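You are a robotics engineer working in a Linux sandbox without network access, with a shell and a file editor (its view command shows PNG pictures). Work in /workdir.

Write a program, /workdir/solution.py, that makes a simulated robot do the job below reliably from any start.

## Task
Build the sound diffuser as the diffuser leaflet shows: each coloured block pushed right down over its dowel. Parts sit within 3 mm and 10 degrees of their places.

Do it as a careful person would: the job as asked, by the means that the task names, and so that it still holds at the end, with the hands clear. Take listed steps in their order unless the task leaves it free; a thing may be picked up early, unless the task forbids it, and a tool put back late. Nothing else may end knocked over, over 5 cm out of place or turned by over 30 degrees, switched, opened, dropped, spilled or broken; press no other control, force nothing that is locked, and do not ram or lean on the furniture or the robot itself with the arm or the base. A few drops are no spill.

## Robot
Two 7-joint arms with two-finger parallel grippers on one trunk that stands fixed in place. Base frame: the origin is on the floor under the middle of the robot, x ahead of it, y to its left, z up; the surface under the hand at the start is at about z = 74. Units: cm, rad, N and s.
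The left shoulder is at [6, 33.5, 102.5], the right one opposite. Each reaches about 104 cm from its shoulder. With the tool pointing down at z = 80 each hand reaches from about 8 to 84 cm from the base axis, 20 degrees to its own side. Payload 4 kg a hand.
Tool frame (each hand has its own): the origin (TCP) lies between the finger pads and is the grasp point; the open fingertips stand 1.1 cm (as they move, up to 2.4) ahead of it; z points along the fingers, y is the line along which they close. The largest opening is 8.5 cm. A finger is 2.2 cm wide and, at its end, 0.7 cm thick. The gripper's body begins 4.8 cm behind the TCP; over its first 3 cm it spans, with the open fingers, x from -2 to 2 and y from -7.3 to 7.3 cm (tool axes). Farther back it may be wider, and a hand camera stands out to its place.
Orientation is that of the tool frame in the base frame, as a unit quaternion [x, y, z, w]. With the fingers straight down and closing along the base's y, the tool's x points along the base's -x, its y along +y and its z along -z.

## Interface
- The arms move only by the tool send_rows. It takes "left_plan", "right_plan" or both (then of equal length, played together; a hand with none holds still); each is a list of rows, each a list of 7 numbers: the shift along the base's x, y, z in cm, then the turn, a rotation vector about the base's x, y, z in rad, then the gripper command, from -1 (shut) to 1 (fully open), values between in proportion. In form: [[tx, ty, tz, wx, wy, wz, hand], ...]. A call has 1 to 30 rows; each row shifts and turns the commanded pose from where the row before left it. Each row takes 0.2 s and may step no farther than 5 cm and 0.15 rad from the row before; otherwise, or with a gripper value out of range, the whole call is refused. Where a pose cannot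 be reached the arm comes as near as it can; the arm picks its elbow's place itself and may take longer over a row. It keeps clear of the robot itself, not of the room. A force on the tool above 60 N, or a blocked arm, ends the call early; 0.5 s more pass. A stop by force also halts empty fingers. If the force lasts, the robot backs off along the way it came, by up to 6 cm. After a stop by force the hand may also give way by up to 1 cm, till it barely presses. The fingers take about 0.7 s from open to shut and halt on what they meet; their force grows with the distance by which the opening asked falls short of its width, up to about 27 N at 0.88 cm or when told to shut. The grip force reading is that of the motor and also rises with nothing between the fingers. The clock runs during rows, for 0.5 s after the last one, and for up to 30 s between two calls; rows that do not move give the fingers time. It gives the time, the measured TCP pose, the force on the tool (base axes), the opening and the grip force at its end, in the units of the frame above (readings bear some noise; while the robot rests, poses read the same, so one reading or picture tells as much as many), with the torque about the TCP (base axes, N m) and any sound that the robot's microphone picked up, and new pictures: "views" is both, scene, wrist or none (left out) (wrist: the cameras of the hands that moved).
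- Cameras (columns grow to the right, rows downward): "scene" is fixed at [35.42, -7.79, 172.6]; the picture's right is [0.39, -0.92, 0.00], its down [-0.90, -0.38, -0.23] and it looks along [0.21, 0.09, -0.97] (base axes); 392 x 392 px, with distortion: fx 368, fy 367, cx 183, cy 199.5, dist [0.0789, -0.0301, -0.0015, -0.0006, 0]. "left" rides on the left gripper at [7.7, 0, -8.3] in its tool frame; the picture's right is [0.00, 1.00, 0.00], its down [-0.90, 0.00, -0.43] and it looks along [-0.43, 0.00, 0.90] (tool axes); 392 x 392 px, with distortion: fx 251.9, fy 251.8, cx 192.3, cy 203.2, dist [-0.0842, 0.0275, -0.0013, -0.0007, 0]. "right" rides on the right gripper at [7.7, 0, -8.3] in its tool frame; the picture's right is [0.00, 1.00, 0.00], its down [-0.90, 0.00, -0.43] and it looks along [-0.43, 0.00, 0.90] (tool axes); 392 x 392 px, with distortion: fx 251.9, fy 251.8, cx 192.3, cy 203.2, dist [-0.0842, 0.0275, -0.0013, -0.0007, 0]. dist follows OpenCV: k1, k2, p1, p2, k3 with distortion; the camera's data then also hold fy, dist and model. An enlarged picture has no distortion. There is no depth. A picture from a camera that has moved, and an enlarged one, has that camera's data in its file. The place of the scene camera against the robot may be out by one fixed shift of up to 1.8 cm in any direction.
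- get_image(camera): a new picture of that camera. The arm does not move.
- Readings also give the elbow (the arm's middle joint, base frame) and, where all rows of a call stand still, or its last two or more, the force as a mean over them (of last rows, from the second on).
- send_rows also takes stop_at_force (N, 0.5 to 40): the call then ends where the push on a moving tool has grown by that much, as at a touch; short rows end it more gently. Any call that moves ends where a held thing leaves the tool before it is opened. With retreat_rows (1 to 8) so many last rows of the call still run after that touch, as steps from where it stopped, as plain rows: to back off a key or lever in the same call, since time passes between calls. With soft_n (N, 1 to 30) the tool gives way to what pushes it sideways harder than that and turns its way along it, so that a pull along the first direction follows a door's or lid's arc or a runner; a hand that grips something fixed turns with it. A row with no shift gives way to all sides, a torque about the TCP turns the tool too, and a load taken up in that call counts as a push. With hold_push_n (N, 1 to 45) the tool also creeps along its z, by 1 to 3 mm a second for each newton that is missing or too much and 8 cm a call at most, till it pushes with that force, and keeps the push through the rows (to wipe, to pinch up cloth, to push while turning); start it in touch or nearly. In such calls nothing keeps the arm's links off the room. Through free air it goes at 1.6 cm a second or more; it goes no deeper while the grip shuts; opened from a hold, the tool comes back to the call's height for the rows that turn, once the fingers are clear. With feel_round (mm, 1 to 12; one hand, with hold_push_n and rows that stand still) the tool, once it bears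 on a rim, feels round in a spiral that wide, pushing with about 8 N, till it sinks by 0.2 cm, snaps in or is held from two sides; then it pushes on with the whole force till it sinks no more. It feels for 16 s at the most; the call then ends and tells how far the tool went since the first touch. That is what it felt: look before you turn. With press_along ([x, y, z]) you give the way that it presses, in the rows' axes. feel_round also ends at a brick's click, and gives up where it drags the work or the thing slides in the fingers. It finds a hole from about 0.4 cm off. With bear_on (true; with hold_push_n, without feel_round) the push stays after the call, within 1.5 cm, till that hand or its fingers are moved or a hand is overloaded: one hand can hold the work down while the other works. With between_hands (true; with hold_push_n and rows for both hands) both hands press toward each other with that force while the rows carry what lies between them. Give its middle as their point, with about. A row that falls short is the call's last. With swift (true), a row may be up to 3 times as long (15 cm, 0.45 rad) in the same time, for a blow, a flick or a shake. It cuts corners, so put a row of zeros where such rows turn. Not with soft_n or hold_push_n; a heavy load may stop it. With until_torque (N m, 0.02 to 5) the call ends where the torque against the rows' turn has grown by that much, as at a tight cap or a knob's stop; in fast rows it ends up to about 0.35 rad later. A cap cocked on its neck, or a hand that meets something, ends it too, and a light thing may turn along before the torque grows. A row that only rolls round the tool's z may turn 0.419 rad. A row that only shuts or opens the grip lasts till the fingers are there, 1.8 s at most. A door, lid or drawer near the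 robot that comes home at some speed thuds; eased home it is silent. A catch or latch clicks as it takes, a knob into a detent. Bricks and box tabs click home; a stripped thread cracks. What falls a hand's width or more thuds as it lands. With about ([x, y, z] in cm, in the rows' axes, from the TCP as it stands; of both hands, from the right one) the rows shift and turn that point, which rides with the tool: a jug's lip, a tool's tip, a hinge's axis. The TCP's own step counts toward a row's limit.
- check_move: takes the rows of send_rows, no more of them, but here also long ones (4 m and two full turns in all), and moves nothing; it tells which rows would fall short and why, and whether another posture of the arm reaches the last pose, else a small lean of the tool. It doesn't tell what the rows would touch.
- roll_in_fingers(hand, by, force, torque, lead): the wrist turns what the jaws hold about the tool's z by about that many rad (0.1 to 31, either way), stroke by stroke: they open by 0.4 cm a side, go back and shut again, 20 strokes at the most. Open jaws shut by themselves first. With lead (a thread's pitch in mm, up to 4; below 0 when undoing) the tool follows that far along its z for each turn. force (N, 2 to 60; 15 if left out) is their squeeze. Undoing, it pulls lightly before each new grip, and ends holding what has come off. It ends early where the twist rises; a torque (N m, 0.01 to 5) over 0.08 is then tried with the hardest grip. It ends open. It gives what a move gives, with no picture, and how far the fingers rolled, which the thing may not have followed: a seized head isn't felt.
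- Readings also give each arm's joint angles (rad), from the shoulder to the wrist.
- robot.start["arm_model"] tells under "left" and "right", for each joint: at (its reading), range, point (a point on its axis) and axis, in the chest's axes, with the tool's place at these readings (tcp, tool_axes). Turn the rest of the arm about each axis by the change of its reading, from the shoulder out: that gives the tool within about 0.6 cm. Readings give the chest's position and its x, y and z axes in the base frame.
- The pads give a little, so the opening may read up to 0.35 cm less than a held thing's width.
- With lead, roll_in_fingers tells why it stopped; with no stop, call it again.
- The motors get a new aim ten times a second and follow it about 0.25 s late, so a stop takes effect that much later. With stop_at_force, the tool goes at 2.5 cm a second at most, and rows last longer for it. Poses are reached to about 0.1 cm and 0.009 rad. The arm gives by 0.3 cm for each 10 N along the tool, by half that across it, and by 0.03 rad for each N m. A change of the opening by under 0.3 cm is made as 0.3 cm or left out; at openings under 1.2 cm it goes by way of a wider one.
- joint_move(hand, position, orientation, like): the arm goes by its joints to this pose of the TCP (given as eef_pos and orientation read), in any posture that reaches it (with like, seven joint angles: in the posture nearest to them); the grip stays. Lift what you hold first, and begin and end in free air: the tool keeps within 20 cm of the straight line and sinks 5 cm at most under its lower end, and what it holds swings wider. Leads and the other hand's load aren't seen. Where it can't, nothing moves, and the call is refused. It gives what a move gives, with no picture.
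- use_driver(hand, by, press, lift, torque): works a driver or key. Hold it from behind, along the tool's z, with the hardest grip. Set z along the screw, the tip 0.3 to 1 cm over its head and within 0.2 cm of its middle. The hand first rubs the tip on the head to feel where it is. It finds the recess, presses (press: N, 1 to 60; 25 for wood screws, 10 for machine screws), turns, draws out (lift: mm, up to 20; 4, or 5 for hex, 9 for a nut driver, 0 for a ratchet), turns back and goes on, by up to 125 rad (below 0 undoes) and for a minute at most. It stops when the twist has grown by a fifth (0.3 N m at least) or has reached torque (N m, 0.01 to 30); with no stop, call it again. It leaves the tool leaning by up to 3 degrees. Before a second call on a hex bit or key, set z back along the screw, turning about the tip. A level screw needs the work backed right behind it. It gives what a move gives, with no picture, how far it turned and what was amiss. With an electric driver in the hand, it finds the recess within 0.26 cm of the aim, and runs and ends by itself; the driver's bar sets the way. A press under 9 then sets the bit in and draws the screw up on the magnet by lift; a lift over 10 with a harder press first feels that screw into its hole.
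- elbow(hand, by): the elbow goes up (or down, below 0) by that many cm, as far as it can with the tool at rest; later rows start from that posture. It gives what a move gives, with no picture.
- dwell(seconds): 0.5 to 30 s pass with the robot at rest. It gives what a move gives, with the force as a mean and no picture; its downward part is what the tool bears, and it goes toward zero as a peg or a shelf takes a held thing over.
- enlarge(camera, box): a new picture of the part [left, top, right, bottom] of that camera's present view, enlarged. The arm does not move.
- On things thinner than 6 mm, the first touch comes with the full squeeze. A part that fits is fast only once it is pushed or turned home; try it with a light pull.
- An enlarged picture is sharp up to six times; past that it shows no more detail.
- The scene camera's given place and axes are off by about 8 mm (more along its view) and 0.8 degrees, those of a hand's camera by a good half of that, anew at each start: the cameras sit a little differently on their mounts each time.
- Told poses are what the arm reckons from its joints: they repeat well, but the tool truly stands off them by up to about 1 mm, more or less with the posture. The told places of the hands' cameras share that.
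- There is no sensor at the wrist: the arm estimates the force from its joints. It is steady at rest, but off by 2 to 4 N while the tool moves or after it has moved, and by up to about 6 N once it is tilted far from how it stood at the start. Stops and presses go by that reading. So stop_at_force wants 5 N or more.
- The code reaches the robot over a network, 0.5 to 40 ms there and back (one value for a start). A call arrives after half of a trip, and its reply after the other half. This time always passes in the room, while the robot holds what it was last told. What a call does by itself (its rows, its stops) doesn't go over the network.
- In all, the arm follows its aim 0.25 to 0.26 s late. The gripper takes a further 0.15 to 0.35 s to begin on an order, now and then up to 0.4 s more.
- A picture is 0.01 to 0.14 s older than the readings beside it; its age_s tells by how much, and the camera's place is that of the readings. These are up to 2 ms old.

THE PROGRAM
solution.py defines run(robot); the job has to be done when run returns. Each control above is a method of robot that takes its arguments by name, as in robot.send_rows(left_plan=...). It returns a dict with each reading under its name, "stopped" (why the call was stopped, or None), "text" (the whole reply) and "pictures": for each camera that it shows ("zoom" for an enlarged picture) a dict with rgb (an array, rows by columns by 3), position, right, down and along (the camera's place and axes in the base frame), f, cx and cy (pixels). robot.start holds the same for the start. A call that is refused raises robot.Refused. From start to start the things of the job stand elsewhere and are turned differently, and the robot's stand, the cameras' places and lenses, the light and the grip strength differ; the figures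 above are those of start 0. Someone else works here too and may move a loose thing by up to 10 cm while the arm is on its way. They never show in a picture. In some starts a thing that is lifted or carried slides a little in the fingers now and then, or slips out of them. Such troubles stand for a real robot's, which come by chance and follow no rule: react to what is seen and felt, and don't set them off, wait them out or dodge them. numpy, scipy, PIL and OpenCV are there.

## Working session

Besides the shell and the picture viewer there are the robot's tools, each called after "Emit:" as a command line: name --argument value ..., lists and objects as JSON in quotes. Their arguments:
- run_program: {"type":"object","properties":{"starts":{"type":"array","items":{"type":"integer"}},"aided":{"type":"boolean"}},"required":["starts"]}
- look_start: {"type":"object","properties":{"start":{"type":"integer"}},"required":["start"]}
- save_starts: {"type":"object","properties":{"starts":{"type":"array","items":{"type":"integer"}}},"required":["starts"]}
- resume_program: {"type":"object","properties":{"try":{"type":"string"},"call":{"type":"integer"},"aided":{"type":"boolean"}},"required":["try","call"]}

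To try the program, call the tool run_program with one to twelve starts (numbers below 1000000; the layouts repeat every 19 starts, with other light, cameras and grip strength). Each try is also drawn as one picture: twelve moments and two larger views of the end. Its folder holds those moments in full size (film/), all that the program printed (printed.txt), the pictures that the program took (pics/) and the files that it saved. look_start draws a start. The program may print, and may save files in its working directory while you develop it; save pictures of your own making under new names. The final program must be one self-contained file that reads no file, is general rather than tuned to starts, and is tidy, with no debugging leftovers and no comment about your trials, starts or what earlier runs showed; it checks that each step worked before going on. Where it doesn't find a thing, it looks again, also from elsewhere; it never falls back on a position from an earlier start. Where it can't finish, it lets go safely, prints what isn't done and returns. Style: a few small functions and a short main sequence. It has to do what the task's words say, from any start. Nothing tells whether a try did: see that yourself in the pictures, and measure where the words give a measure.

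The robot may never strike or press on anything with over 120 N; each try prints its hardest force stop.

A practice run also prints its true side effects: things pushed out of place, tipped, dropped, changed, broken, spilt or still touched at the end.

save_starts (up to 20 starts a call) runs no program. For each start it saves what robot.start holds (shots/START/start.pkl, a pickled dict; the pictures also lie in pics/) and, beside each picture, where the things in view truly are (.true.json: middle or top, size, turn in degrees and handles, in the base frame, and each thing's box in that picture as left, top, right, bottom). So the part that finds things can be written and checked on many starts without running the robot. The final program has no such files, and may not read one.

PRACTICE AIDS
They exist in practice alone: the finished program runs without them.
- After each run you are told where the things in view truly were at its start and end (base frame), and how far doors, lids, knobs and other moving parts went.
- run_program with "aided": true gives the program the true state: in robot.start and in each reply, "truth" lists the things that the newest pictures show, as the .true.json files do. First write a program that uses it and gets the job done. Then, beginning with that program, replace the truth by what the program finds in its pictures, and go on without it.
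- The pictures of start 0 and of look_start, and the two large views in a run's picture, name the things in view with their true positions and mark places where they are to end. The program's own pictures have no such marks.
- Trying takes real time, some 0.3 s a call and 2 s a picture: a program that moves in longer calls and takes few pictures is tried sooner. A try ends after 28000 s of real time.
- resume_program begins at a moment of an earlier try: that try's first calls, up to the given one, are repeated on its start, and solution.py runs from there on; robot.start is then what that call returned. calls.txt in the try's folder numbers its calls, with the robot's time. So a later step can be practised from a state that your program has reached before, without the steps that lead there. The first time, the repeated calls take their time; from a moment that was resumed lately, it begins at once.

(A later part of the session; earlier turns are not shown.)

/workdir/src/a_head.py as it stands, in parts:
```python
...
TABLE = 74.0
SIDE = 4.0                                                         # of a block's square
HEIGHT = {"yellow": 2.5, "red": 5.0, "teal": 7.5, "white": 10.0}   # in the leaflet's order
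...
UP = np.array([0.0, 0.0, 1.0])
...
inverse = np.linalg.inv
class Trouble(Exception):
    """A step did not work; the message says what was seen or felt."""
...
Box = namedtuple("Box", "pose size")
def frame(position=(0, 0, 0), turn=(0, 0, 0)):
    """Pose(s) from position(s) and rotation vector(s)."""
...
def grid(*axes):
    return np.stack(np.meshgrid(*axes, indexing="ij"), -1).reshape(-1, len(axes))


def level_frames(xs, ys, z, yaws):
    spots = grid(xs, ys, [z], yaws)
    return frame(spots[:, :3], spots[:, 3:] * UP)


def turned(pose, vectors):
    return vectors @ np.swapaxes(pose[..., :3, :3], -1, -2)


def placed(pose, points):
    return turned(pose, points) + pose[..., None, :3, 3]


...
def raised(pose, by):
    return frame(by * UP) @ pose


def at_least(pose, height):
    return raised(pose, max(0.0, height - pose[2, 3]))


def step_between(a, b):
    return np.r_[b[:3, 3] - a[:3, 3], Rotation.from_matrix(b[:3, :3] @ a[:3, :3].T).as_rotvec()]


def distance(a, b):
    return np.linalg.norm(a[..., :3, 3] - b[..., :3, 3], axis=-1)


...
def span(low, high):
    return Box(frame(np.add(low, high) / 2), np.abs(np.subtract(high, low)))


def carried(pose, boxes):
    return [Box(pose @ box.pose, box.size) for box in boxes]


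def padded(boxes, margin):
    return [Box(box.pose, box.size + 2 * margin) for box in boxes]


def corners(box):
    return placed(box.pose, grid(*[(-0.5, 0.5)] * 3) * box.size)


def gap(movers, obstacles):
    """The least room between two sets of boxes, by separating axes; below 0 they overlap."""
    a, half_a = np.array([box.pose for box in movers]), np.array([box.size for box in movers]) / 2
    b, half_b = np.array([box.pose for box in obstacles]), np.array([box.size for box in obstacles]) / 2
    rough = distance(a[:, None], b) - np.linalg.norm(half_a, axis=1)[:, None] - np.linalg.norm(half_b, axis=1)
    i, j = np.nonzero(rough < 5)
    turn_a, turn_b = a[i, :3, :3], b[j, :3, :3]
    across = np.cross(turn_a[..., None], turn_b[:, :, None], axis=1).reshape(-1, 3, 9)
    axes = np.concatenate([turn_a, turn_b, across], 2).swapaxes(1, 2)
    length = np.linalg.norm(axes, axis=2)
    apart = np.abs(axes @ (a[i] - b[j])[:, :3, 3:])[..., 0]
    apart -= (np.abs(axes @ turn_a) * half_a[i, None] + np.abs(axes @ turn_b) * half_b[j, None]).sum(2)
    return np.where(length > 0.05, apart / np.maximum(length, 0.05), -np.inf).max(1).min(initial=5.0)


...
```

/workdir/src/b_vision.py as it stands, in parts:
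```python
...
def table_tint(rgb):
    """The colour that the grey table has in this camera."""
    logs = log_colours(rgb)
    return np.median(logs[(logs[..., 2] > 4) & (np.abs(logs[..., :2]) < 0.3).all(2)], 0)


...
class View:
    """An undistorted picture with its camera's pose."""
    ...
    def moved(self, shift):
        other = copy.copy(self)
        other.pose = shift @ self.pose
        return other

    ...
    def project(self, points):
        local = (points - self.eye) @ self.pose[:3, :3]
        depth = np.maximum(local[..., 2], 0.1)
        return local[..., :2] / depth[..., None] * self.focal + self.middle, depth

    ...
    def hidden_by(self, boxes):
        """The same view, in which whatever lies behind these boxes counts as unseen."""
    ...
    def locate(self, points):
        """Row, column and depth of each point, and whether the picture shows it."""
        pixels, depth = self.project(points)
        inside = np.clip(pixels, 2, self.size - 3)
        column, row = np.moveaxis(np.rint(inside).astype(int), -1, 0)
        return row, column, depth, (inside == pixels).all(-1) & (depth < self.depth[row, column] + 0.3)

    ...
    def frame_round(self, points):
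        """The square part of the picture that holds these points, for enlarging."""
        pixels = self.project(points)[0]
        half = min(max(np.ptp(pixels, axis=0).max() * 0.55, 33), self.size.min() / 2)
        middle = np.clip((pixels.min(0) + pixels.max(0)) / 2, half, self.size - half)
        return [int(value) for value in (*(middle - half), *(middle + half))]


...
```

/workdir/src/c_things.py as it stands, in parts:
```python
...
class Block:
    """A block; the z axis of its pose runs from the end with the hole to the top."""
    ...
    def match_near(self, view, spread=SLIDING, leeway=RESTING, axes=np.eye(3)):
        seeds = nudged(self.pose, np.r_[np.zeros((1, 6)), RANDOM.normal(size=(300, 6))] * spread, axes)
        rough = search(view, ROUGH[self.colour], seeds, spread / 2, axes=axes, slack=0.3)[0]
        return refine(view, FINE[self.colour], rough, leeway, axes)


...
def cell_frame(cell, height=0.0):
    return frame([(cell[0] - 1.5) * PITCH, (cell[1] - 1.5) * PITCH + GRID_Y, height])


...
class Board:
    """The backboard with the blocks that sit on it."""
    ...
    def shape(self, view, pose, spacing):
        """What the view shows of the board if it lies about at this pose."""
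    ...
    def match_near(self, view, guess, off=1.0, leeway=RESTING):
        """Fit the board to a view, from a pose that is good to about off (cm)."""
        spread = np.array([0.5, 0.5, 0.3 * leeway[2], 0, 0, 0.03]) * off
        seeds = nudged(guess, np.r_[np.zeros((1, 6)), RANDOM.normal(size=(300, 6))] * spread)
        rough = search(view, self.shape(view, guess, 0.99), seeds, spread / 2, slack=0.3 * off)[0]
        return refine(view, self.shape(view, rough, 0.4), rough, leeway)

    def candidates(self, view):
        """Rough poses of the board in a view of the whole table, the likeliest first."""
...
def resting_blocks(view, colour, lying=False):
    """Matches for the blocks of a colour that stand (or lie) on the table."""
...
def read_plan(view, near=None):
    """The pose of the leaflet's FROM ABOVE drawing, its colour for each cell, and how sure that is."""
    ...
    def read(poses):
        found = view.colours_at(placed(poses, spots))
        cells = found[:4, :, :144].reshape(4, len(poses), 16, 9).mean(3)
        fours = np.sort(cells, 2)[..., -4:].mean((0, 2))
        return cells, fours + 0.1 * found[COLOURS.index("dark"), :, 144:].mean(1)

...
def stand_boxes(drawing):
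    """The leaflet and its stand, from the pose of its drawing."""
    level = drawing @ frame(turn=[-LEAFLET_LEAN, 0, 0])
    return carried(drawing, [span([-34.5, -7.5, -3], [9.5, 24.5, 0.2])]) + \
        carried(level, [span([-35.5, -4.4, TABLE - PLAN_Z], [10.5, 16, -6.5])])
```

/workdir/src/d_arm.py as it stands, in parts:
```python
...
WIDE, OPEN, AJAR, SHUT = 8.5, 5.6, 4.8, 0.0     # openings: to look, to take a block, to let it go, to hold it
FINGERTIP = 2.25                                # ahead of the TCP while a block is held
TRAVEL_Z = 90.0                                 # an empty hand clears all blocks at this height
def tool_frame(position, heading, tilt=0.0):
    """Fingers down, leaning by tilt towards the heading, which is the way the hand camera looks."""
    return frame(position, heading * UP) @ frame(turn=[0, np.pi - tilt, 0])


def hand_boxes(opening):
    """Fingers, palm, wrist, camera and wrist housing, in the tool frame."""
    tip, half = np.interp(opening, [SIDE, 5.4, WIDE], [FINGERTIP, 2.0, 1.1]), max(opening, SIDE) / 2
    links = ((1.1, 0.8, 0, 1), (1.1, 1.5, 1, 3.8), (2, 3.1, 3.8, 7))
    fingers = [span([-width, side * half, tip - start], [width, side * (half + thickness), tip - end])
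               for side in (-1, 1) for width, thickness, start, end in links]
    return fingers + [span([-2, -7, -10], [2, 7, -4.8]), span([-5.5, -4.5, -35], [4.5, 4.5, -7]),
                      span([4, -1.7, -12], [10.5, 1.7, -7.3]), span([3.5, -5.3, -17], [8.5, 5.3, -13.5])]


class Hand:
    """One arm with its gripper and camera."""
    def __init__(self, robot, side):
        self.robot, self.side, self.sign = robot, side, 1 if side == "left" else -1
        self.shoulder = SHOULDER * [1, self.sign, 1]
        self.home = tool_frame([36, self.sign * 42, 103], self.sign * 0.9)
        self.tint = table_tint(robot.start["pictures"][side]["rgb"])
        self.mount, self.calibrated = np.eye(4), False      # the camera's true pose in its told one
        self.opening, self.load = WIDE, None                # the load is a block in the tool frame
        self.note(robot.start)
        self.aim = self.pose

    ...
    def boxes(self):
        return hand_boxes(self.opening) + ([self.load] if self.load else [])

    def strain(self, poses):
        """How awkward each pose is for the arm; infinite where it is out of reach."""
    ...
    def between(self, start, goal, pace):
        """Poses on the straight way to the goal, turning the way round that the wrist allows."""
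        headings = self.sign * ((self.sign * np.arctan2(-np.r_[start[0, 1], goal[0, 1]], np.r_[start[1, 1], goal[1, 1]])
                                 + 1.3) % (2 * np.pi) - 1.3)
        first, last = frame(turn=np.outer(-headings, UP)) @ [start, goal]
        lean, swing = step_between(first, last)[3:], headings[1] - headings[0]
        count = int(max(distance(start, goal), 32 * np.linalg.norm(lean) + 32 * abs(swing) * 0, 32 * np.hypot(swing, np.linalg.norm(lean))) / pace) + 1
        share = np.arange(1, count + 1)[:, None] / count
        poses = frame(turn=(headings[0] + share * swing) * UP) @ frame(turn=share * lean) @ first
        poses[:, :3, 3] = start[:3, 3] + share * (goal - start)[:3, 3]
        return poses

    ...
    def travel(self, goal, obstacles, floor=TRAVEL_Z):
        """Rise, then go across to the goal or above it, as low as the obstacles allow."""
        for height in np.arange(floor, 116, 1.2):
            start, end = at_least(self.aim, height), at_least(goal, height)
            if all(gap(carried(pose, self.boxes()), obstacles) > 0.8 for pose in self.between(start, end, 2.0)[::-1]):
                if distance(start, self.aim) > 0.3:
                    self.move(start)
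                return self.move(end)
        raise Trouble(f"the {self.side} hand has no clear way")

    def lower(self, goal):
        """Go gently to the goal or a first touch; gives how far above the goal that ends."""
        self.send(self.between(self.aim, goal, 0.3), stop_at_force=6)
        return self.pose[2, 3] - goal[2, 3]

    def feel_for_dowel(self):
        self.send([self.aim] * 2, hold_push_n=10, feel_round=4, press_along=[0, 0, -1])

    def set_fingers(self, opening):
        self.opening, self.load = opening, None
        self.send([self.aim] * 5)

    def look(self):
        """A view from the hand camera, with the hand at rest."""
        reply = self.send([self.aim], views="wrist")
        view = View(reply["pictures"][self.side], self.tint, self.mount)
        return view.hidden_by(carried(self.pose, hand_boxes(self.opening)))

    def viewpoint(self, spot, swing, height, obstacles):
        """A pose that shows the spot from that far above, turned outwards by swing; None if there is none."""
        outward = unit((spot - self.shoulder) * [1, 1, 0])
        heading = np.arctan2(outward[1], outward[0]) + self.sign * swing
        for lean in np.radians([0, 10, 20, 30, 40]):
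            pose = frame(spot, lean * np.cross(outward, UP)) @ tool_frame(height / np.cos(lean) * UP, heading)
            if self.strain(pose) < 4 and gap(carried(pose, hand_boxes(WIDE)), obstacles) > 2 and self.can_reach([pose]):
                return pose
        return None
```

```bash
cd /workdir; python - <<'E'
s=open('src/d_arm.py').read()
s=s.replace("32 * np.linalg.norm(lean) + 32 * abs(swing) * 0, ","")
open('src/d_arm.py','w').write(s)
E
cat > src/e_job.py <<'E'


# ---------------------------------------------------------------- knowing where things are

TABLE_TOP = span([0, -100, TABLE - 5], [130, 100, TABLE])


class Bench:
    """The two hands and all that is known of the things on the table."""

    def __init__(self, robot):
        self.robot = robot
        self.hands = [Hand(robot, side) for side in ("left", "right")]
        self.tint = table_tint(robot.start["pictures"]["scene"]["rgb"])
        self.board, self.loose, self.stand, self.plan = Board(), [], [], {}

    def things(self, without=None):
        board = self.board.boxes() if self.board.pose is not None else []
        return [*self.stand, *board, *(block for block in self.loose if block is not without)]

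    def obstacles(self, without=None):
        loose = [block for block in self.loose if block is not without]
        return [TABLE_TOP, *self.things(without), *padded(self.stand + loose, 0.5)]

    def open_cells(self):
        """The empty cells of the colour whose turn it is."""
        for colour in HEIGHT:
            cells = [cell for cell in CELLS if self.plan[cell] == colour and cell not in self.board.seated]
            if cells:
                return cells
        return []

    def lacking(self, colour):
        return 4 - sum(block.colour == colour for block in [*self.loose, *self.board.seated.values()])

    def park(self, but=None):
        for hand in self.hands:
            if hand is not but and distance(hand.aim, hand.home) > 2:
                hand.travel(hand.home, self.obstacles())

    def scene_view(self, around=None):
        """The scene camera's view, or the enlarged part of it round some points."""
        view = View(self.robot.get_image(camera="scene")["pictures"]["scene"], self.tint)
        if around is not None:
            view = View(self.robot.enlarge(camera="scene", box=view.frame_round(around))["pictures"]["zoom"], self.tint)
        return view.hidden_by([box for hand in self.hands for box in carried(hand.pose, hand_boxes(hand.opening))])

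    def views_of(self, spot, hands, swings=(0.5, 1.5, 2.5, 3.5), height=16):
        """Hand-camera views of a spot from one side after another."""
        for hand, swing in itertools.product(hands, swings):
            pose = hand.viewpoint(spot, swing, height, self.obstacles())
            if pose is not None:
                self.park(but=hand)
                hand.opening = WIDE
                hand.travel(pose, self.obstacles())
                yield hand.look()

    def nearest_hands(self, spot):
        return sorted(self.hands, key=lambda hand: np.linalg.norm(spot - hand.shoulder))


def read_leaflet(bench, view):
    drawing, plan, sure = read_plan(view)
    if sure < 0.3:
        raise Trouble("the leaflet's plan cannot be read")
    bench.plan, bench.stand = plan, stand_boxes(drawing)


def calibrate(bench, hand):
    """Find how the hand's camera truly sits, from views of the board from several sides."""
    board, sights = bench.board, []
    for view in bench.views_of(board.pose[:3, 3], [hand]):
        match = board.match_near(view, board.pose, 2.5, LOOSE)
        note("calibrate", hand.side, match=match)
        if match.score > 0.5:
            sights.append((view.pose, inverse(view.pose) @ match.pose))
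            guess = match.pose
    if len(sights) < 2:
        raise Trouble(f"the {hand.side} camera does not show the board")

    def poses(x):
        return frame(x[:3], x[3:6]), frame([*x[6:8], TABLE + BOARD[2]], x[8] * UP)

    def misfit(x):
        mount, pose = poses(x)
        errors = [step_between(camera @ mount @ sight, pose) / [0.05, 0.05, 0.07, 0.004, 0.004, 0.002] for camera, sight in sights]
        return np.r_[np.ravel(errors), x[:3] / 0.4, x[3:6] / 0.008]

    fit = least_squares(misfit, np.r_[np.zeros(6), guess[:2, 3], np.arctan2(guess[1, 0], guess[0, 0])], loss="soft_l1")
    note("mount", fit.x[:6].round(4).tolist(), np.abs(fit.fun).max().round(1), fit.fun.std().round(2))
    if np.abs(fit.fun).max() > 8:
        raise Trouble(f"the {hand.side} camera's views of the board disagree")
    hand.mount, board.pose = poses(fit.x)
    hand.calibrated = True


def track_board(bench, view, off=1.0):
    """Correct the board's pose from a view; tells whether the view shows it."""
    match = bench.board.match_near(view.hidden_by(bench.loose), bench.board.pose, off)
    note("board", step_between(bench.board.pose, match.pose)[[0, 1, 5]].round(3), match=match)
    if match.score > 0.5:
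        bench.board.pose = frame([*match.pose[:2, 3], TABLE + BOARD[2]], np.arctan2(match.pose[1, 0], match.pose[0, 0]) * UP)
    return match.score > 0.5


def find_board(bench, view):
    """Locate the board; gives the shift that makes the scene camera agree with the hands."""
    board = bench.board
    board.pose = board.candidates(view)[0]
    zoom = bench.scene_view(corners(Box(board.pose, BOARD + [4, 4, 12])))
    told = board.match_near(zoom, board.pose, 1.0, np.array([2, 2, 1, 0.005, 0.005, 0.3]))
    note("scene board", match=told)
    for hand in bench.hands:
        if not hand.calibrated:
            calibrate(bench, hand)
    spot = board.pose[:3, 3]
    if not any(track_board(bench, view, 2.5) for view in bench.views_of(spot, bench.nearest_hands(spot))):
        raise Trouble("the board is not where the scene camera showed it")
    return board.pose @ inverse(told.pose)


def add_blocks(bench, view):
    """Take note of the missing blocks that a view shows."""
    for lying, colour in itertools.product((False, True), HEIGHT):
        if bench.lacking(colour):
            for match in sorted(resting_blocks(view.hidden_by(bench.things()), colour, lying), key=lambda match: -match.score):
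                block = Block(colour, match.pose)
                free = gap([block], bench.things()) > -0.7
                if match.score > 0.45 and free:
                    note("found", colour, lying, match=match)
                if match.score > 0.6 and match.seen > 0.4 and bench.lacking(colour) and free:
                    bench.loose.append(block)


def take_stock(bench):
    """Find the plan, the board and every loose block afresh."""
    bench.park()
    view = bench.scene_view()
    if not bench.plan:
        read_leaflet(bench, view)
    bench.loose = []
    shift = find_board(bench, view.hidden_by(bench.stand))
    add_blocks(bench, view.moved(shift))
    for spot in grid([45, 68], [-22, 0, 22], [TABLE]):
        if any(map(bench.lacking, HEIGHT)):
            for view in bench.views_of(spot, bench.nearest_hands(spot)[:1], swings=[1.0], height=28):
                add_blocks(bench, view)


# ---------------------------------------------------------------- choosing a move

Move = namedtuple("Move", "cost hand block grip goal")


def grips(colour):
    """Tool poses on either end of a block, in its frame; the fingertips reach just under 2 cm deep."""
    tilts = np.radians([0, 10, 20, 30, 45, 55, 65, 80])
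    tops = np.array([tool_frame((HEIGHT[colour] / 2 - 0.9) * UP, quarter * np.pi / 2, tilt)
                     @ frame((1.05 - abs(np.sin(tilt)) - FINGERTIP) * UP)
                     for quarter in range(4) for tilt in np.r_[tilts, -tilts[1:]]])
    return np.concatenate([tops, frame(turn=[np.pi, 0, 0]) @ tops])


GRIPS = {colour: grips(colour) for colour in HEIGHT}


def effort(hand, poses, lift):
    """How little the hand likes to work at each pose and above it."""
    lean = np.arccos(-poses[..., 2, 2].clip(-1, 1))
    cost = hand.strain(poses) + hand.strain(raised(poses, lift)) + (lean / 0.35) ** 2
    return np.where((lean < 1.2) & (np.abs(poses[..., 2, 1]) < 0.6), cost, np.inf)


def best_move(bench, block, goals):
    """The easiest way to bring a block to one of the goals without touching anything; None if there is none."""
    holds, obstacles = GRIPS[block.colour], bench.obstacles(block)
    picks, places = block.pose @ holds, goals[:, None] @ holds
    costs = np.array([effort(hand, picks, 13) + effort(hand, places, 12) + distance(picks, places) / 30
                      + 0.5 * (distance(hand.aim, hand.home) < 2) for hand in bench.hands])
    clear = {}
    for index in np.argsort(costs, axis=None)[:np.isfinite(costs).sum()]:
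        side, goal, grip = np.unravel_index(index, costs.shape)
        if grip not in clear:
            clear[grip] = gap(carried(picks[grip], hand_boxes(OPEN)), obstacles + [block]) > 0.15
        if clear[grip] and gap(carried(places[goal, grip], hand_boxes(AJAR)), obstacles) > 0.15:
            return Move(costs[side, goal, grip], bench.hands[side], block, holds[grip], goals[goal])
    return None


def seats(bench, cell):
    """The four poses in which the cell's block may sit."""
    middle = bench.board.pose @ cell_frame(cell, HEIGHT[bench.plan[cell]] / 2)
    return middle @ frame(turn=np.outer(np.arange(4) * np.pi / 2, UP))


def next_move(bench):
    """The move and the cell that come next, matching blocks to cells so that all stay within reach."""
    cells = bench.open_cells()
    blocks = [block for block in bench.loose if block.colour == bench.plan[cells[0]]]
    if not blocks:
        raise Trouble(f"no loose {bench.plan[cells[0]]} block is found")
    moves = [[best_move(bench, block, seats(bench, cell)) for cell in cells] for block in blocks]
    costs = np.array([[move.cost if move else 100 for move in row] for row in moves])
    i, j = min(zip(*linear_sum_assignment(costs)), key=lambda pair: costs[pair])
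    if not moves[i][j]:
        raise Trouble("no way")
    return moves[i][j], cells[j]


# ---------------------------------------------------------------- moving a block

def recheck_blocks(bench, view, near):
    """Correct the poses of the loose blocks that a view shows round a spot."""
    for block in bench.loose:
        if distance(block.pose, near) < 15:
            match = block.match_near(view.hidden_by(bench.things(without=block)))
            note("recheck", block.colour, step_between(block.pose, match.pose)[[0, 1, 5]].round(2), match=match)
            if match.score > 0.5 and match.seen > 0.5:
                block.pose = match.pose
            elif match.seen > 0.7 and match.score < 0.3 or block.pose is near:
                raise Trouble(f"a {block.colour} block is not where it was")


def pick(bench, move):
    hand, block = move.hand, move.block
    bench.park(but=hand)
    hand.opening = OPEN
    hand.travel(raised(block.pose @ move.grip, 6), bench.obstacles())
    recheck_blocks(bench, hand.look(), block.pose)
    grasp = block.pose @ move.grip
    if gap(carried(grasp, hand.boxes()), bench.things(without=block)) < 0.1:
        raise Trouble(f"there is no room to grip the {block.colour} block")
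    hand.move(raised(grasp, 3.5))
    if hand.lower(grasp) > 0.3:
        raise Trouble(f"the fingers met something above the {block.colour} block")
    hand.set_fingers(SHUT)
    if not hand.gripping:
        raise Trouble(f"the fingers missed the {block.colour} block")
    hand.load = Block(block.colour, inverse(move.grip))
    bench.loose.remove(block)


def measure_load(hand, view):
    """Correct the pose that the block has between the fingers."""
    held = Block(hand.load.colour, hand.pose @ hand.load.pose)
    match = held.match_near(view, np.array([0.3, 0, 0.4, 0, 0.05, 0]), np.array([0.5, 0.1, 0.5, 0.005, 0.1, 0.005]), hand.pose[:3, :3])
    note("load", step_between(hand.load.pose, inverse(hand.pose) @ match.pose).round(3), match=match)
    if match.score < 0.4:
        raise Trouble(f"the {held.colour} block is not seen between the fingers")
    hand.load.pose = inverse(hand.pose) @ match.pose


def seat(bench, move, cell):
    """Push the held block down over the cell's dowel, let go and check that it sits."""
    hand, board, colour = move.hand, bench.board, move.block.colour
    local = inverse(board.pose) @ move.goal
    for _ in range(4):
        goal = board.pose @ local @ inverse(hand.load.pose)
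        hand.travel(raised(goal, DOWEL_HEIGHT + 1), bench.obstacles(), floor=hand.aim[2, 3])
        view = hand.look()
        measure_load(hand, view)
        if not track_board(bench, view.hidden_by(carried(hand.pose, [hand.load]))):
            raise Trouble("the board is not where it was")
        before, goal = goal, board.pose @ local @ inverse(hand.load.pose)
        if distance(before, goal) > 1:
            continue
        hand.move(at_least(goal, hand.aim[2, 3]))
        left = hand.lower(raised(goal, -0.5)) - 0.5
        note("lowered", round(left, 2), step_between(goal, hand.pose).round(3))
        for _ in range(2):
            if left > 0.4:
                hand.feel_for_dowel()
                left = hand.lower(raised(hand.aim, goal[2, 3] - 0.5 - hand.aim[2, 3])) - 0.5
                note("felt", round(left, 2), step_between(goal, hand.pose).round(3))
        if left < 0.4:
            break
    else:
        raise Trouble(f"the {colour} block does not go over its dowel")
    hand.set_fingers(AJAR)
    hand.move(at_least(raised(hand.aim, 6), TRAVEL_Z))
    view = hand.look()
    track_board(bench, view.hidden_by([Block(colour, board.pose @ local)]))
    match = Block(colour, board.pose @ local).match_near(view.hidden_by(bench.things()), SLIDING * 0.2, np.array([0.2, 0.2, 0.3, 0.005, 0.005, 0.05]))
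    note("seated", step_between(board.pose @ local, match.pose).round(3), match=match)
    if match.score < 0.4 or distance(match.pose, board.pose @ local) > 0.4:
        raise Trouble(f"the {colour} block does not sit in its cell")
    board.seated[cell] = Block(colour, inverse(board.pose) @ match.pose)


def let_go(bench):
    """Open the hands and lift them clear."""
    for hand in bench.hands:
        if hand.load and hand.gripping:
            hand.lower(raised(hand.aim, -15))
        hand.set_fingers(OPEN)
        hand.move(at_least(hand.aim, TRAVEL_Z))


def run(robot):
    bench = Bench(robot)
    for _ in range(4):
        try:
            take_stock(bench)
            while bench.open_cells():
                move, cell = next_move(bench)
                note("MOVE", move.hand.side, move.block.colour, cell, round(move.cost, 1), round(np.degrees(np.arccos(-move.grip[2, 2]))))
                pick(bench, move)
                seat(bench, move, cell)
            break
        except Trouble as trouble:
            print(trouble)
            let_go(bench)
    bench.park()
E
cat > dev/wrap.py <<'E'


# ================================================================ development wrapper
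import pickle, time, traceback, io
np.set_printoptions(suppress=True, linewidth=200)
LOG, STATE = [], {"t": 0.0, "truth": [], "n": 0}


def note(*words, match=None):
    text = " ".join(str(w) for w in words)
    if match is not None:
        p = match.pose
        text += f" s{match.score:.2f} v{match.seen:.2f} at {p[:3, 3].round(2)} {np.degrees(np.arctan2(p[1, 0], p[0, 0])):.1f}"
        near = [(np.linalg.norm(p[:2, 3] - t["centre"][:2]), t) for t in STATE["truth"] if ("board" in t["name"]) == ("board" in text or "calib" in text)]
        if near:
            t = min(near, key=lambda n: n[0])[1]
            text += f" | {t['name'][0]} {(p[:3, 3] - t['centre']).round(2)} tilt{t['tilt']}"
    STATE["out"].write(f"{STATE['n']:4d} {STATE['t']:6.1f} {text}\n"); STATE["out"].flush()


class Proxy:
    def __init__(self, robot):
        self.robot, self.start, self.Refused = robot, robot.start, robot.Refused
        self.keep("start", {}, robot.start)

    def keep(self, name, args, reply):
        STATE["n"] = len(LOG)
        LOG.append((name, args, reply))
        STATE["t"] = reply.get("time_s", STATE["t"])
        if reply.get("pictures") and "truth" in reply:
            STATE["truth"] = reply["truth"]
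        for line in reply.get("text", "").splitlines():
            if "sound" in line or "heard" in line or "thud" in line:
                note("   SOUND", line)
        if reply.get("stopped") and "as much as was asked" not in reply["stopped"]:
            note("   STOP", reply["stopped"][:110])
        if name == "check_move" and "every row" not in reply["text"]:
            note("   CHECK", reply["text"][:200])

    def __getattr__(self, name):
        def call(**args):
            reply = getattr(self.robot, name)(**args)
            self.keep(name, args, reply)
            return reply
        return call


plain_run, plain_print = run, print


def print(*words):
    note("!!!!", *words)
    plain_print(f"{STATE['t']:.0f}s", *words)


def run(robot):
    STATE["out"] = open(STATE.get("file", "notes.txt"), "w")
    t0 = time.process_time()
    try:
        plain_run(Proxy(robot))
    except Exception:
        print(traceback.format_exc()[-900:])
    plain_print("done", STATE["t"], "cpu", round(time.process_time() - t0), "calls", len(LOG))
    if "file" not in STATE:
        pickle.dump(LOG, open("log.pkl", "wb"))
E
cat > dev/build.sh <<'E'
#!/bin/bash
cd /workdir; cat src/[a-z]_*.py dev/wrap.py > solution.py; python -c "import solution"
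E
chmod +x dev/build.sh; dev/build.sh
cat > dev/lib.py <<'E'
import sys,time,json,pickle,glob,os
exec(''.join(open(f).read() for f in sorted(glob.glob('/workdir/src/[a-z]_*.py'))+['/workdir/dev/wrap.py']))
STATE['out']=sys.stdout; print=plain_print
np.set_printoptions(suppress=True,precision=3,linewidth=200)
def yaw(p): return np.degrees(np.arctan2(p[1,0],p[0,0]))
def maps(v):
    pal=np.array([[255,220,0],[255,0,0],[0,200,200],[255,255,255],[160,90,30],[60,0,120]],float)
    c=np.einsum('khw,kc->hwc',v.colours,pal).clip(0,255)
    e=np.dstack([(v.edges.min(0)==0)*255.]*3)
    return np.hstack([v.rgb,c,e]).astype(np.uint8)
def draw(im,v,shape,pose,col=(0,255,0),k=2):
    P=placed(pose,shape.points); f=((turned(pose,shape.faces)*(v.eye-P)[:,None]).sum(2)>0).any(1)&v.locate(P)[3]
    for u in v.project(P[f])[0]: cv2.circle(im,tuple(np.round((u+.5)*k-.5).astype(int).tolist()),1,col,-1)
def big(v,k=2): return cv2.resize(v.rgb.astype(np.uint8),None,fx=k,fy=k,interpolation=cv2.INTER_CUBIC)
def show(im,f='/tmp/a.png'): cv2.imwrite(f,np.ascontiguousarray(im[...,::-1]))
def truth_of(s):
    th={}
    for c in ['scene','left','right']:
        for t in json.load(open(f'/workdir/shots/{s}/pics/000_{c}.true.json'))['things']: th[(t['name'],tuple(t['centre']))]=t
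    return list(th.values())
E
cat > dev/t2.py <<'E'
# offline planning on true layouts
exec(open('/workdir/dev/lib.py').read())
class R: pass
for s in map(int,sys.argv[1:]):
    r=R(); r.start=pickle.load(open(f'/workdir/shots/{s}/start.pkl','rb')); b=Bench(r)
    read_leaflet(b,View(r.start['pictures']['scene'],b.tint))
    for t in truth_of(s):
        if 'board' in t['name']: b.board.pose=frame([*t['centre'][:2],75.2],np.radians(t['yaw'])*UP)
        elif 'block' in t['name']: c=t['name'].split()[0]; b.loose.append(Block(c,frame([*t['centre'][:2],74+HEIGHT[c]/2],np.radians(t['yaw'])*UP)))
    for h in b.hands: h.aim=h.home
    out=[]; t0=time.time()
    try:
        while b.open_cells():
            m,c=next_move(b); b.loose.remove(m.block); b.board.seated[c]=Block(m.block.colour,inverse(b.board.pose)@m.goal)
            for h in b.hands: h.aim=h.home
            m.hand.aim=m.goal@m.grip
            out.append(f'{m.hand.side[0]}{np.degrees(np.arcsin(m.grip[2,0]))*-1:.0f}({m.cost:.0f})')
    except Trouble as e: out.append(str(e))
    print(s,b.board.pose[:2,3],' '.join(out),round(time.time()-t0,1))
E
python dev/t2.py $(seq 0 18)
```

```text
0 [68.8 -2.7] r0(1) r10(2) r10(2) no way 0.2
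1 [56.1 -7.2] r0(1) r0(1) r0(1) l-10(2) l0(1) l10(1) r0(1) r0(1) r0(1) r0(1) l0(2) l-20(5) r10(3) r10(2) l-30(8) no loose white block is found 0.3
2 [48.2  0.3] l0(1) l0(1) l0(1) r0(2) r0(1) r0(1) l0(1) l0(1) l0(1) l0(1) r10(2) r10(2) l10(3) r20(4) r30(6) no loose white block is found 0.2
3 [ 68.5 -10.3] r0(1) r0(1) r10(1) no way 0.2
4 [67.2 -1.6] l0(1) r0(2) r10(2) no way 0.2
5 [72.7 -2.7] r0(2) r10(2) r10(3) l20(5) l10(1) r10(2) r20(3) no way 0.2
6 [64.  -1.2] r0(1) r0(1) r10(1) r10(2) r0(1) r0(1) r10(1) l10(2) l0(1) r0(2) r0(1) l20(3) r20(3) l20(4) l-10(4) no loose white block is found 0.3
7 [66.  -1.4] l10(2) l10(2) r-20(4) r10(1) r10(1) l0(2) l10(2) r10(3) r10(1) r0(2) r45(12) l20(3) l10(2) l20(3) r20(3) no loose white block is found 0.4
8 [49.5 -0.4] l0(1) l0(1) l10(1) r0(1) r0(1) l10(2) l20(3) l20(4) l0(1) l10(1) r10(2) r30(6) r10(3) l20(4) l20(3) no loose white block is found 0.3
9 [44.2 10.2] l0(1) l0(1) l0(1) l0(1) r0(1) r0(1) l0(2) l0(1) l0(1) l0(2) r0(2) r20(4) l0(2) l-10(5) l-20(6) no loose white block is found 0.3
10 [66.5 -1.3] r0(1) r10(1) r10(2) l10(3) l0(0) r10(2) r10(2) l10(3) l10(1) r0(1) r10(2) l20(4) l10(2) l20(3) r10(3) no loose white block is found 0.3
11 [61.7 -6.1] r0(1) r0(1) r0(2) r10(2) r0(1) r10(1) l0(1) l10(1) r0(1) r0(1) l0(2) r20(4) r20(3) l-20(5) l-10(5) no loose white block is found 0.3
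12 [ 55.5 -11. ] l0(1) l10(1) r0(1) r0(1) r0(1) r0(1) r10(1) l0(1) r0(1) r0(1) l10(2) no way 0.2
13 [61.2 -3.1] r0(1) r0(1) r0(1) l10(2) l0(1) l10(1) r0(1) r10(1) r0(1) r0(1) l0(1) l20(4) l20(3) r20(3) l-10(5) no loose white block is found 0.2
14 [70.7 -5.2] r0(2) r10(2) r10(2) no way 0.2
15 [53.9  4.1] l0(1) l0(1) l10(1) r0(1) r0(1) l0(2) l0(3) r-10(3) r10(2) l10(3) l20(3) r20(3) l20(4) l30(6) r-30(7) no loose white block is found 0.3
16 [62.9 -1. ] r0(1) r0(1) r0(1) l10(2) l0(1) r10(1) r0(1) l10(2) l0(1) l0(1) r0(3) l-45(14) r10(2) l20(3) l20(3) no loose white block is found 0.3
17 [67.   0.2] r0(1) r10(1) r10(2) r-45(12) r10(1) l0(1) l10(2) r10(3) r10(1) r0(1) l10(1) l20(3) l10(2) r10(2) l20(3) no loose white block is found 0.4
18 [65.  -2.3] r0(1) r10(1) r0(1) l10(3) l0(1) l10(1) l10(3) r-10(3) r0(1) r10(1) l0(2) l20(3) l10(2) l20(3) r20(3) no loose white block is found 0.3
```

```bash
cd /workdir; cat > dev/t3.py <<'E'
src=open('/workdir/dev/t2.py').read()
src=src.replace("except Trouble as e: out.append(str(e))","""except Trouble as e:
        out.append(str(e))
        if 'way' in str(e):
            cell=b.open_cells()[0]; blk=[k for k in b.loose if k.colour==b.plan[cell]][0]; print('cell',cell,seats(b,cell)[0][:3,3],'block',blk.colour,blk.pose[:3,3])
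            holds=GRIPS[blk.colour]; obs=b.obstacles(blk)
            for nm,poses,op in (('pick',blk.pose@holds,OPEN),('place',seats(b,cell)[0]@holds,AJAR)):
              for h in b.hands:
                c=effort(h,poses,12); L=[]
                for i in np.argsort(c)[:min(7,np.isfinite(c).sum())]:
                    hb=carried(poses[i],hand_boxes(op)); g=np.array([[gap([x],[o]) for o in obs] for x in hb]); k=np.unravel_index(g.argmin(),g.shape)
                    L.append(f'h{np.degrees(np.arctan2(-poses[i][0,1],poses[i][1,1])):.0f}/t{-np.degrees(np.arcsin(holds[i][2,0])):.0f}:{g.min():.1f}[{k[0]}:{obs[k[1]].size[2]:.1f}]')
                print('  ',nm,h.side,*L)
""")
exec(src)
E
python dev/t3.py 0 3 4 5 12 14
```

```text
cell (0, 3) [76.282  2.932 76.45 ] block yellow [44.    4.3  75.25]
   pick left h-30/t0:0.9[0:5.0] h-30/t10:0.8[0:5.0] h-30/t-10:0.8[0:5.0] h60/t0:-0.8[2:6.0] h60/t-10:-1.1[2:6.0] h-30/t20:0.8[0:5.0] h60/t10:-0.8[2:6.0]
   pick right h-30/t0:0.9[0:5.0] h-30/t-10:0.8[0:5.0] h-30/t10:0.8[0:5.0] h60/t10:-0.8[2:6.0] h-30/t-20:0.7[5:6.0] h60/t20:-0.6[2:6.0] h-30/t20:0.8[0:5.0]
   place left h-5/t20:-2.0[6:11.0] h-5/t30:-2.0[6:11.0] h175/t-20:-2.0[6:11.0] h-5/t45:-1.0[6:11.0] h175/t-30:-2.0[6:11.0] h-5/t55:-1.7[8:1.2] h-5/t65:-3.9[8:1.2]
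   place right h-5/t30:-2.0[6:11.0] h-5/t45:-1.0[6:11.0] h-95/t-45:-2.1[6:8.9] h175/t-30:-2.0[6:11.0] h-5/t55:-1.7[8:1.2] h-95/t-55:-2.0[6:8.9] h-95/t-65:-5.0[7:11.0]
0 [68.8 -2.7] r0(1) r10(2) r10(2) no way 0.9
cell (0, 3) [ 74.883 -17.152  76.45 ] block yellow [55.2  15.9  75.25]
   pick left h-22/t0:0.9[0:5.0] h68/t0:-0.8[2:6.0] h-22/t10:0.8[0:5.0] h68/t-10:-1.1[2:6.0] h-22/t-10:0.8[0:5.0] h68/t10:-0.7[2:6.0] h-22/t20:0.8[0:5.0]
   pick right h-22/t10:0.8[0:5.0] h-22/t20:0.8[0:5.0] h-112/t-10:-0.7[5:6.0] h-22/t30:0.8[0:5.0] h-112/t-20:-0.4[5:6.0] h-22/t45:0.7[8:5.0] h-22/t55:-1.7[8:5.0]
   place left h1/t45:-0.9[2:8.5] h1/t55:-1.7[8:1.2] h1/t65:-3.8[8:1.2]
   place right h1/t10:-0.9[2:8.5] h1/t20:-0.9[2:8.5] h1/t30:-0.9[2:8.5] h-89/t-20:-1.9[6:11.0] h-179/t-10:-0.9[5:8.5] h-89/t-30:-2.6[6:11.0] h-179/t-20:-0.9[5:8.5]
3 [ 68.5 -10.3] r0(1) r0(1) r10(1) no way 0.8
cell (0, 3) [72.7   -9.179 76.45 ] block yellow [50.8  25.6  75.25]
   pick left h18/t0:0.9[0:5.0] h18/t-10:0.8[0:5.0] h18/t10:0.8[0:5.0] h18/t-20:0.8[0:5.0] h108/t0:-0.2[2:6.0] h108/t-10:0.4[2:6.0] h18/t20:0.8[0:5.0]
   pick right h18/t20:0.8[0:5.0] h18/t10:0.8[0:5.0] h18/t30:0.8[0:5.0] h-72/t-20:-0.2[5:6.0] h-72/t-30:-0.2[5:6.0] h-72/t-45:-0.2[5:6.0] h18/t45:0.7[8:5.0]
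   place left h-6/t30:-0.6[6:8.5] h-6/t20:0.1[6:8.5] h-6/t45:-1.9[6:8.5] h174/t-20:0.1[6:8.5] h174/t-30:-0.6[6:8.5] h-6/t55:-2.4[6:8.5] h84/t-55:0.0[7:2.5]
   place right h-6/t10:-0.0[2:11.0] h-6/t20:0.1[6:8.5] h-96/t-20:-1.6[7:11.0] h-96/t-10:-0.4[7:11.0] h-6/t30:-0.6[6:8.5] h-96/t-30:-2.6[7:11.0] h174/t-10:-0.0[5:11.0]
4 [67.2 -1.6] l0(1) r0(2) r10(2) no way 1.0
cell (0, 0) [77.927 -9.245 77.7  ] block red [57.4 28.8 76.5]
   pick left h52/t0:3.4[0:5.0] h52/t-10:3.2[6:8.5] h52/t10:3.3[0:5.0] h52/t-20:2.7[6:8.5] h52/t20:3.3[0:5.0] h142/t0:3.4[0:5.0] h142/t10:2.8[8:8.5]
   pick right h52/t30:3.3[0:5.0] h-128/t-30:3.3[0:5.0] h52/t55:0.8[8:5.0] h52/t65:-1.4[8:5.0]
   place left h-3/t30:-0.7[2:11.0] h-3/t45:-0.7[2:11.0] h-3/t55:-1.7[8:2.5] h177/t-30:-0.7[5:11.0] h-3/t65:-3.1[8:2.5]
   place right h-3/t20:-0.7[2:11.0] h-3/t30:-0.7[2:11.0] h177/t-20:-0.7[5:11.0] h-3/t45:-0.7[2:11.0] h177/t-30:-0.7[5:11.0] h-93/t-45:-3.4[6:4.2] h-3/t55:-1.7[8:2.5]
5 [72.7 -2.7] r0(2) r10(2) r10(3) l20(5) l10(1) r10(2) r20(3) no way 0.8
cell (3, 2) [ 49.19  -13.678  78.95 ] block teal [73.6   2.8  77.75]
   pick left h128/t-20:-0.8[2:11.0] h38/t30:-0.3[2:11.0] h128/t-30:-1.5[2:11.0] h38/t45:-1.1[8:7.5] h38/t55:-2.9[8:5.0] h38/t65:-3.9[8:5.0]
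   pick right h-142/t-20:-0.4[5:11.0] h-142/t-30:-0.3[5:11.0] h38/t65:-3.9[8:5.0]
   place left h-1/t0:0.7[0:5.0] h-1/t10:0.7[0:5.0] h-1/t20:0.7[0:5.0] h89/t0:1.1[3:5.0] h89/t-10:1.2[0:5.0] h89/t-20:1.5[0:5.0] h-1/t-10:0.7[0:5.0]
   place right h-1/t0:0.7[0:5.0] h-1/t10:0.7[0:5.0] h-1/t-10:0.7[0:5.0] h-91/t0:1.1[0:5.0] h-91/t-10:1.2[3:5.0] h-1/t20:0.7[0:5.0] h-1/t-20:0.7[0:5.0]
12 [ 55.5 -11. ] l0(1) l10(1) r0(1) r0(1) r0(1) r0(1) r10(1) l0(1) r0(1) r0(1) l10(2) no way 0.7
cell (0, 3) [77.209  1.533 76.45 ] block yellow [55.9  18.5  75.25]
   pick left h59/t0:0.9[0:5.0] h59/t-10:0.6[2:6.0] h-31/t0:0.9[0:5.0] h-31/t10:0.8[0:5.0] h59/t10:0.8[0:5.0] h59/t-20:0.0[2:6.0] h-31/t20:0.8[0:5.0]
   pick right h-121/t-10:0.8[0:5.0] h59/t30:0.8[0:5.0] h-121/t-20:0.8[0:5.0] h-31/t30:0.8[0:5.0] h-121/t-30:0.8[0:5.0] h-31/t45:0.7[8:5.0] h-31/t55:-1.7[8:5.0]
   place left h4/t20:-0.2[5:8.5] h4/t30:-0.6[6:8.5] h4/t45:-1.4[6:8.5] h-176/t-20:-0.2[2:8.5] h94/t-45:-2.9[6:11.0] h-176/t-30:-0.6[6:8.5] h4/t55:-1.7[8:1.2]
   place right h4/t30:-0.6[6:8.5] h4/t20:-0.2[5:8.5] h4/t45:-1.4[6:8.5] h-176/t-20:-0.2[2:8.5] h-176/t-30:-0.6[6:8.5] h4/t55:-1.7[8:1.2] h4/t65:-3.9[8:1.2]
14 [70.7 -5.2] r0(2) r10(2) r10(2) no way 0.9
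```

```bash
cd /workdir; python - <<'E'
s=open('src/a_head.py').read()
s=s.replace('''def gap(movers, obstacles):
    """The least room between two sets of boxes, by separating axes; below 0 they overlap."""
    a, half_a = np.array([box.pose for box in movers]), np.array([box.size for box in movers]) / 2
    b, half_b = np.array([box.pose for box in obstacles]), np.array([box.size for box in obstacles]) / 2
    rough = distance(a[:, None], b) - np.linalg.norm(half_a, axis=1)[:, None] - np.linalg.norm(half_b, axis=1)
    i, j = np.nonzero(rough < 5)
''','''def gaps(movers, obstacles, most=10.0):
    """The room that some boxes leave to each obstacle, by separating axes; below 0 they overlap."""
    a, b = (np.reshape([box.pose for box in boxes], (-1, 4, 4)) for boxes in (movers, obstacles))
    half_a, half_b = (np.reshape([box.size for box in boxes], (-1, 3)) / 2 for boxes in (movers, obstacles))
    room = np.full((len(a), len(b)), most)
    i, j = np.nonzero(distance(a[:, None], b) - np.linalg.norm(half_a, axis=1)[:, None] - np.linalg.norm(half_b, axis=1) < most)
''')
s=s.replace('''    return np.where(length > 0.05, apart / np.maximum(length, 0.05), -np.inf).max(1).min(initial=5.0)
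''','''    room[i, j] = np.where(length > 0.05, apart / np.maximum(length, 0.05), -np.inf).max(1)
    return room.min(0, initial=most)


def clear(movers, obstacles, margin):
    return bool((gaps(movers, obstacles, max(margin, 0) + 0.1) > margin).all())
''')
open('src/a_head.py','w').write(s)
s=open('src/d_arm.py').read()
s=s.replace("all(gap(carried(pose, self.boxes()), obstacles) > 0.8 for","all(clear(carried(pose, self.boxes()), obstacles, 0.8) for")
s=s.replace("gap(carried(pose, hand_boxes(WIDE)), obstacles) > 2","clear(carried(pose, hand_boxes(WIDE)), obstacles, 2)")
s=s.replace("span([-2, -7, -10], [2, 7, -4.8])","span([-2, -6.6, -10], [2, 6.6, -4.8])").replace("(2, 3.1, 3.8, 7))","(2, 3.1, 3.8, 9))")
open('src/d_arm.py','w').write(s)
s=open('src/e_job.py').read()
s=s.replace("gap([block], bench.things()) > -0.7","clear([block], bench.things(), -0.7)")
s=s.replace("if gap(carried(grasp, hand.boxes()), bench.things(without=block)) < 0.1:","if not clear(carried(grasp, hand.boxes()), bench.things(without=block), 0.1):")
s=s.replace('"cost hand block grip goal")','"cost hand block grip goal cell blockers")')
old=s[s.index('def best_move'):s.index('# ---------------------------------------------------------------- moving a block')]
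new='''def best_move(bench, block, goals, cell=None):
    """The easiest way to bring a block to one of the goals, with the loose blocks that are in its way."""
    holds, others = GRIPS[block.colour], [other for other in bench.loose if other is not block]
    fixed = [TABLE_TOP, *padded(bench.stand, 0.5), *bench.board.boxes()]
    picks, places = block.pose @ holds, goals[:, None] @ holds
    costs = np.array([effort(hand, picks, 13) + effort(hand, places, 12) + distance(picks, places) / 30
                      + 0.5 * (distance(hand.aim, hand.home) < 2) for hand in bench.hands])
    costs[..., [not clear(carried(pick, hand_boxes(OPEN)), fixed + [block], 0.15) for pick in picks]] = np.inf
    best = Move(100, None, block, None, None, cell, [])
    for side, goal, grip in zip(*np.unravel_index(np.argsort(costs, axis=None)[:300], costs.shape)):
        releasing = carried(places[goal, grip], hand_boxes(AJAR))
        if costs[side, goal, grip] < best.cost and clear(releasing, fixed, 0.15):
            sweep = [*carried(picks[grip], hand_boxes(OPEN)), *releasing, Block(block.colour, goals[goal])]
            blockers = list(itertools.compress(others, gaps(sweep, others, 1.0) < 0.7))
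            cost = costs[side, goal, grip] + 6 * len(blockers)
            if cost < best.cost:
                best = Move(cost, bench.hands[side], block, holds[grip], goals[goal], cell, blockers)
    return best


def seats(bench, cell):
    """The four poses in which the cell's block may sit."""
    middle = bench.board.pose @ cell_frame(cell, HEIGHT[bench.plan[cell]] / 2)
    return middle @ frame(turn=np.outer(np.arange(4) * np.pi / 2, UP))


def move_aside(bench, block):
    """A move to a free spot on the table: upright, or on its side if the block cannot be turned that far."""
    spots = level_frames(np.arange(34, 62, 3.0), np.arange(-33, 30, 3.0), TABLE, [0])
    things = [*bench.things(), *padded(carried(bench.board.pose, [Board.PLATE]), 3)]
    room = gaps(things, [Box(spot, np.array([0, 0, 20])) for spot in spots])
    spots = spots[np.argsort(distance(spots, block.pose) / 30 - room)[:8]]
    spots = (spots[:, None] @ frame(turn=np.outer(np.arange(12) * np.pi / 6, UP))).reshape(-1, 4, 4)
    move = best_move(bench, block, raised(spots, block.size[2] / 2))
    if not move.hand:
        rolls = frame(turn=[0, np.pi / 2, 0]) @ frame(turn=np.outer(np.arange(4) * np.pi / 2, UP))
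        move = best_move(bench, block, (raised(spots, SIDE / 2)[:, None] @ rolls).reshape(-1, 4, 4))
    return move


def next_move(bench):
    """The move that comes next. Blocks are matched to cells so that all stay within reach."""
    cells = bench.open_cells()
    blocks = [block for block in bench.loose if block.colour == bench.plan[cells[0]]]
    if not blocks:
        raise Trouble(f"no loose {bench.plan[cells[0]]} block is found")
    moves = [[best_move(bench, block, seats(bench, cell), cell) for cell in cells] for block in blocks]
    pairs = zip(*linear_sum_assignment([[move.cost for move in row] for row in moves]))
    move = min((moves[i][j] for i, j in pairs), key=lambda move: move.cost)
    if not move.hand:
        move = move_aside(bench, move.block)
    for _ in range(3):
        if move.blockers:
            move = min((move_aside(bench, block) for block in move.blockers), key=lambda move: move.cost)
    if move.blockers or not move.hand:
        raise Trouble(f"no hand can get at the {move.block.colour} block")
    return move


'''
s=s.replace(old,new)
s=s.replace("def seat(bench, move, cell):","def seat(bench, move):").replace("hand, board, colour = move.hand, bench.board, move.block.colour","hand, board, colour, cell = move.hand, bench.board, move.block.colour, move.cell")
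s=s.replace('''def let_go(bench):''','''def set_down(bench, move):
    """Put the held block down on the table."""
    hand = move.hand
    hand.travel(raised(move.goal @ move.grip, 2), bench.obstacles(), floor=hand.aim[2, 3])
    measure_load(hand, hand.look())
    goal = move.goal @ inverse(hand.load.pose)
    hand.move(at_least(goal, hand.aim[2, 3]))
    if abs(hand.lower(raised(goal, -0.7)) - 0.7) > 0.5:
        raise Trouble(f"the {move.block.colour} block does not come to rest on the table")
    hand.set_fingers(OPEN)
    bench.loose.append(Block(move.block.colour, move.goal))
    hand.move(at_least(raised(hand.aim, 6), TRAVEL_Z))


def let_go(bench):''')
s=s.replace('''                move, cell = next_move(bench)
''','''                move = next_move(bench)
''').replace("move.block.colour, cell, round","move.block.colour, move.cell, round").replace("                seat(bench, move, cell)","                (seat if move.cell else set_down)(bench, move)")
open('src/e_job.py','w').write(s)
s=open('dev/t2.py').read()
s=s.replace("m,c=next_move(b); b.loose.remove(m.block); b.board.seated[c]=Block(m.block.colour,inverse(b.board.pose)@m.goal)","""m=next_move(b); b.loose.remove(m.block)
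            if m.cell: b.board.seated[m.cell]=Block(m.block.colour,inverse(b.board.pose)@m.goal)
            else: b.loose.append(Block(m.block.colour,m.goal)); out.append(f'[{m.block.colour} aside {m.goal[:2,3]}]')
            if len(out)>40: break""")
open('dev/t2.py','w').write(s)
E
dev/build.sh; python dev/t2.py $(seq 0 18) | sed 's/no loose white block is found//'
```

```text
0 [68.8 -2.7] r0(1) r10(2) r10(2) [white aside [52. 21.]] l20(3) l20(3) l10(1) r10(2) r20(3) [white aside [ 49. -30.]] r10(3) r20(3) r10(1) r0(1) l10(2) l20(4) l10(1) r10(2) l20(4)  8.7
1 [56.1 -7.2] r0(1) r0(1) r0(1) l-10(2) l0(1) l10(1) r0(1) r0(1) r0(1) r0(1) l0(2) l-20(5) r10(3) r10(2) l-30(8)  8.5
2 [48.2  0.3] l0(1) l0(1) l0(1) r0(2) r0(1) r0(1) l0(1) l0(1) l0(1) l0(1) r10(2) r10(2) l10(3) r20(4) r30(6)  8.1
3 [ 68.5 -10.3] r0(2) r0(1) r10(2) [teal aside [ 43. -24.]] r10(2) r10(2) r0(1) r0(1) r10(1) r20(3) r0(1) r10(2) l10(3) r20(4) l20(4) l30(6) r-20(6)  8.7
4 [67.2 -1.6] l0(1) r0(2) r10(2) [white aside [ 46. -24.]] r10(3) r10(2) r0(0) r10(1) r10(2) l20(4) r0(1) r10(1) l10(2) l20(4) r0(2) l20(3) l-10(4)  8.3
5 [72.7 -2.7] r0(2) r10(2) r10(3) l20(5) l10(2) r10(2) r20(3) [white aside [49. -9.]] r10(3) r20(3) r10(1) r10(2) l10(3) l30(6) r10(2) no hand can get at the white block 8.4
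6 [64.  -1.2] r0(1) r0(1) r10(1) r10(2) r0(1) r0(1) r10(1) l10(2) l0(1) r0(2) r0(1) l20(3) r20(3) l20(4) l-10(4)  7.7
7 [66.  -1.4] l10(2) l10(2) r-20(4) r10(1) r10(1) l0(2) l10(2) r10(3) r10(1) r0(2) no hand can get at the teal block 7.5
8 [49.5 -0.4] l0(1) l0(1) l10(1) r0(1) r10(1) r0(1) l10(2) l20(4) l0(1) l10(1) r10(2) r-20(5) r10(3) l20(4) l20(3)  8.3
9 [44.2 10.2] l0(1) l0(1) l0(1) l0(1) r0(1) r0(1) l0(2) l0(1) l0(1) l0(2) r0(2) r20(4) l0(2) l-10(5) l-20(6)  8.2
10 [66.5 -1.3] r0(1) r10(1) r10(2) l10(3) l0(0) r10(2) r10(2) l10(3) l10(1) r0(1) r10(2) l20(4) r10(3) l-20(5) l20(3)  7.7
11 [61.7 -6.1] r0(1) r0(1) r0(2) r10(2) r0(1) r10(1) l0(1) l10(1) r0(1) r0(1) l0(2) r20(4) l10(2) r20(3) l-10(5)  7.9
12 [ 55.5 -11. ] l0(1) l10(1) r0(1) r-10(1) r0(1) r0(1) r10(1) l0(1) r0(1) r0(1) l10(2) [white aside [61. 15.]] l-10(4) l-20(5) l0(1) r-20(6) l30(6)  8.5
13 [61.2 -3.1] r0(1) r0(1) r0(1) l10(2) l0(1) l10(1) r0(1) r10(1) r0(1) r0(1) l0(1) l20(4) l20(3) r20(3) l-10(5)  8.3
14 [70.7 -5.2] r0(2) r10(2) r10(2) [teal aside [43. 12.]] l10(2) l20(4) l10(1) r10(2) r20(3) [white aside [ 55. -30.]] r20(3) r-20(6) r0(1) r10(2) r20(4) l-20(6) r10(2) l20(4) l30(5)  8.7
15 [53.9  4.1] l0(1) l0(1) l10(1) r0(1) r0(1) l0(2) l0(3) r-10(3) r10(2) l10(3) l20(3) r20(3) l20(4) l30(6) r-30(7)  8.0
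16 [62.9 -1. ] r0(1) r0(1) r0(1) l10(2) l0(1) r10(1) r0(1) l10(2) l0(1) l0(1) r0(3) [white aside [ 61. -24.]] r10(1) r20(3) r0(1) l20(3) l20(3)  8.9
17 [67.   0.2] r0(1) r10(1) r10(2) [white aside [43.  9.]] l10(3) l-20(5) l0(1) r10(2) l10(2) r10(3) r10(1) r0(1) l10(1) l20(3) l0(1) r10(2) l20(3)  8.6
18 [65.  -2.3] r0(1) r10(1) r0(1) l10(3) l0(1) l10(1) r10(2) l10(4) r0(1) r10(1) l0(2) l20(3) l10(2) l20(3) r20(3)  8.3
```

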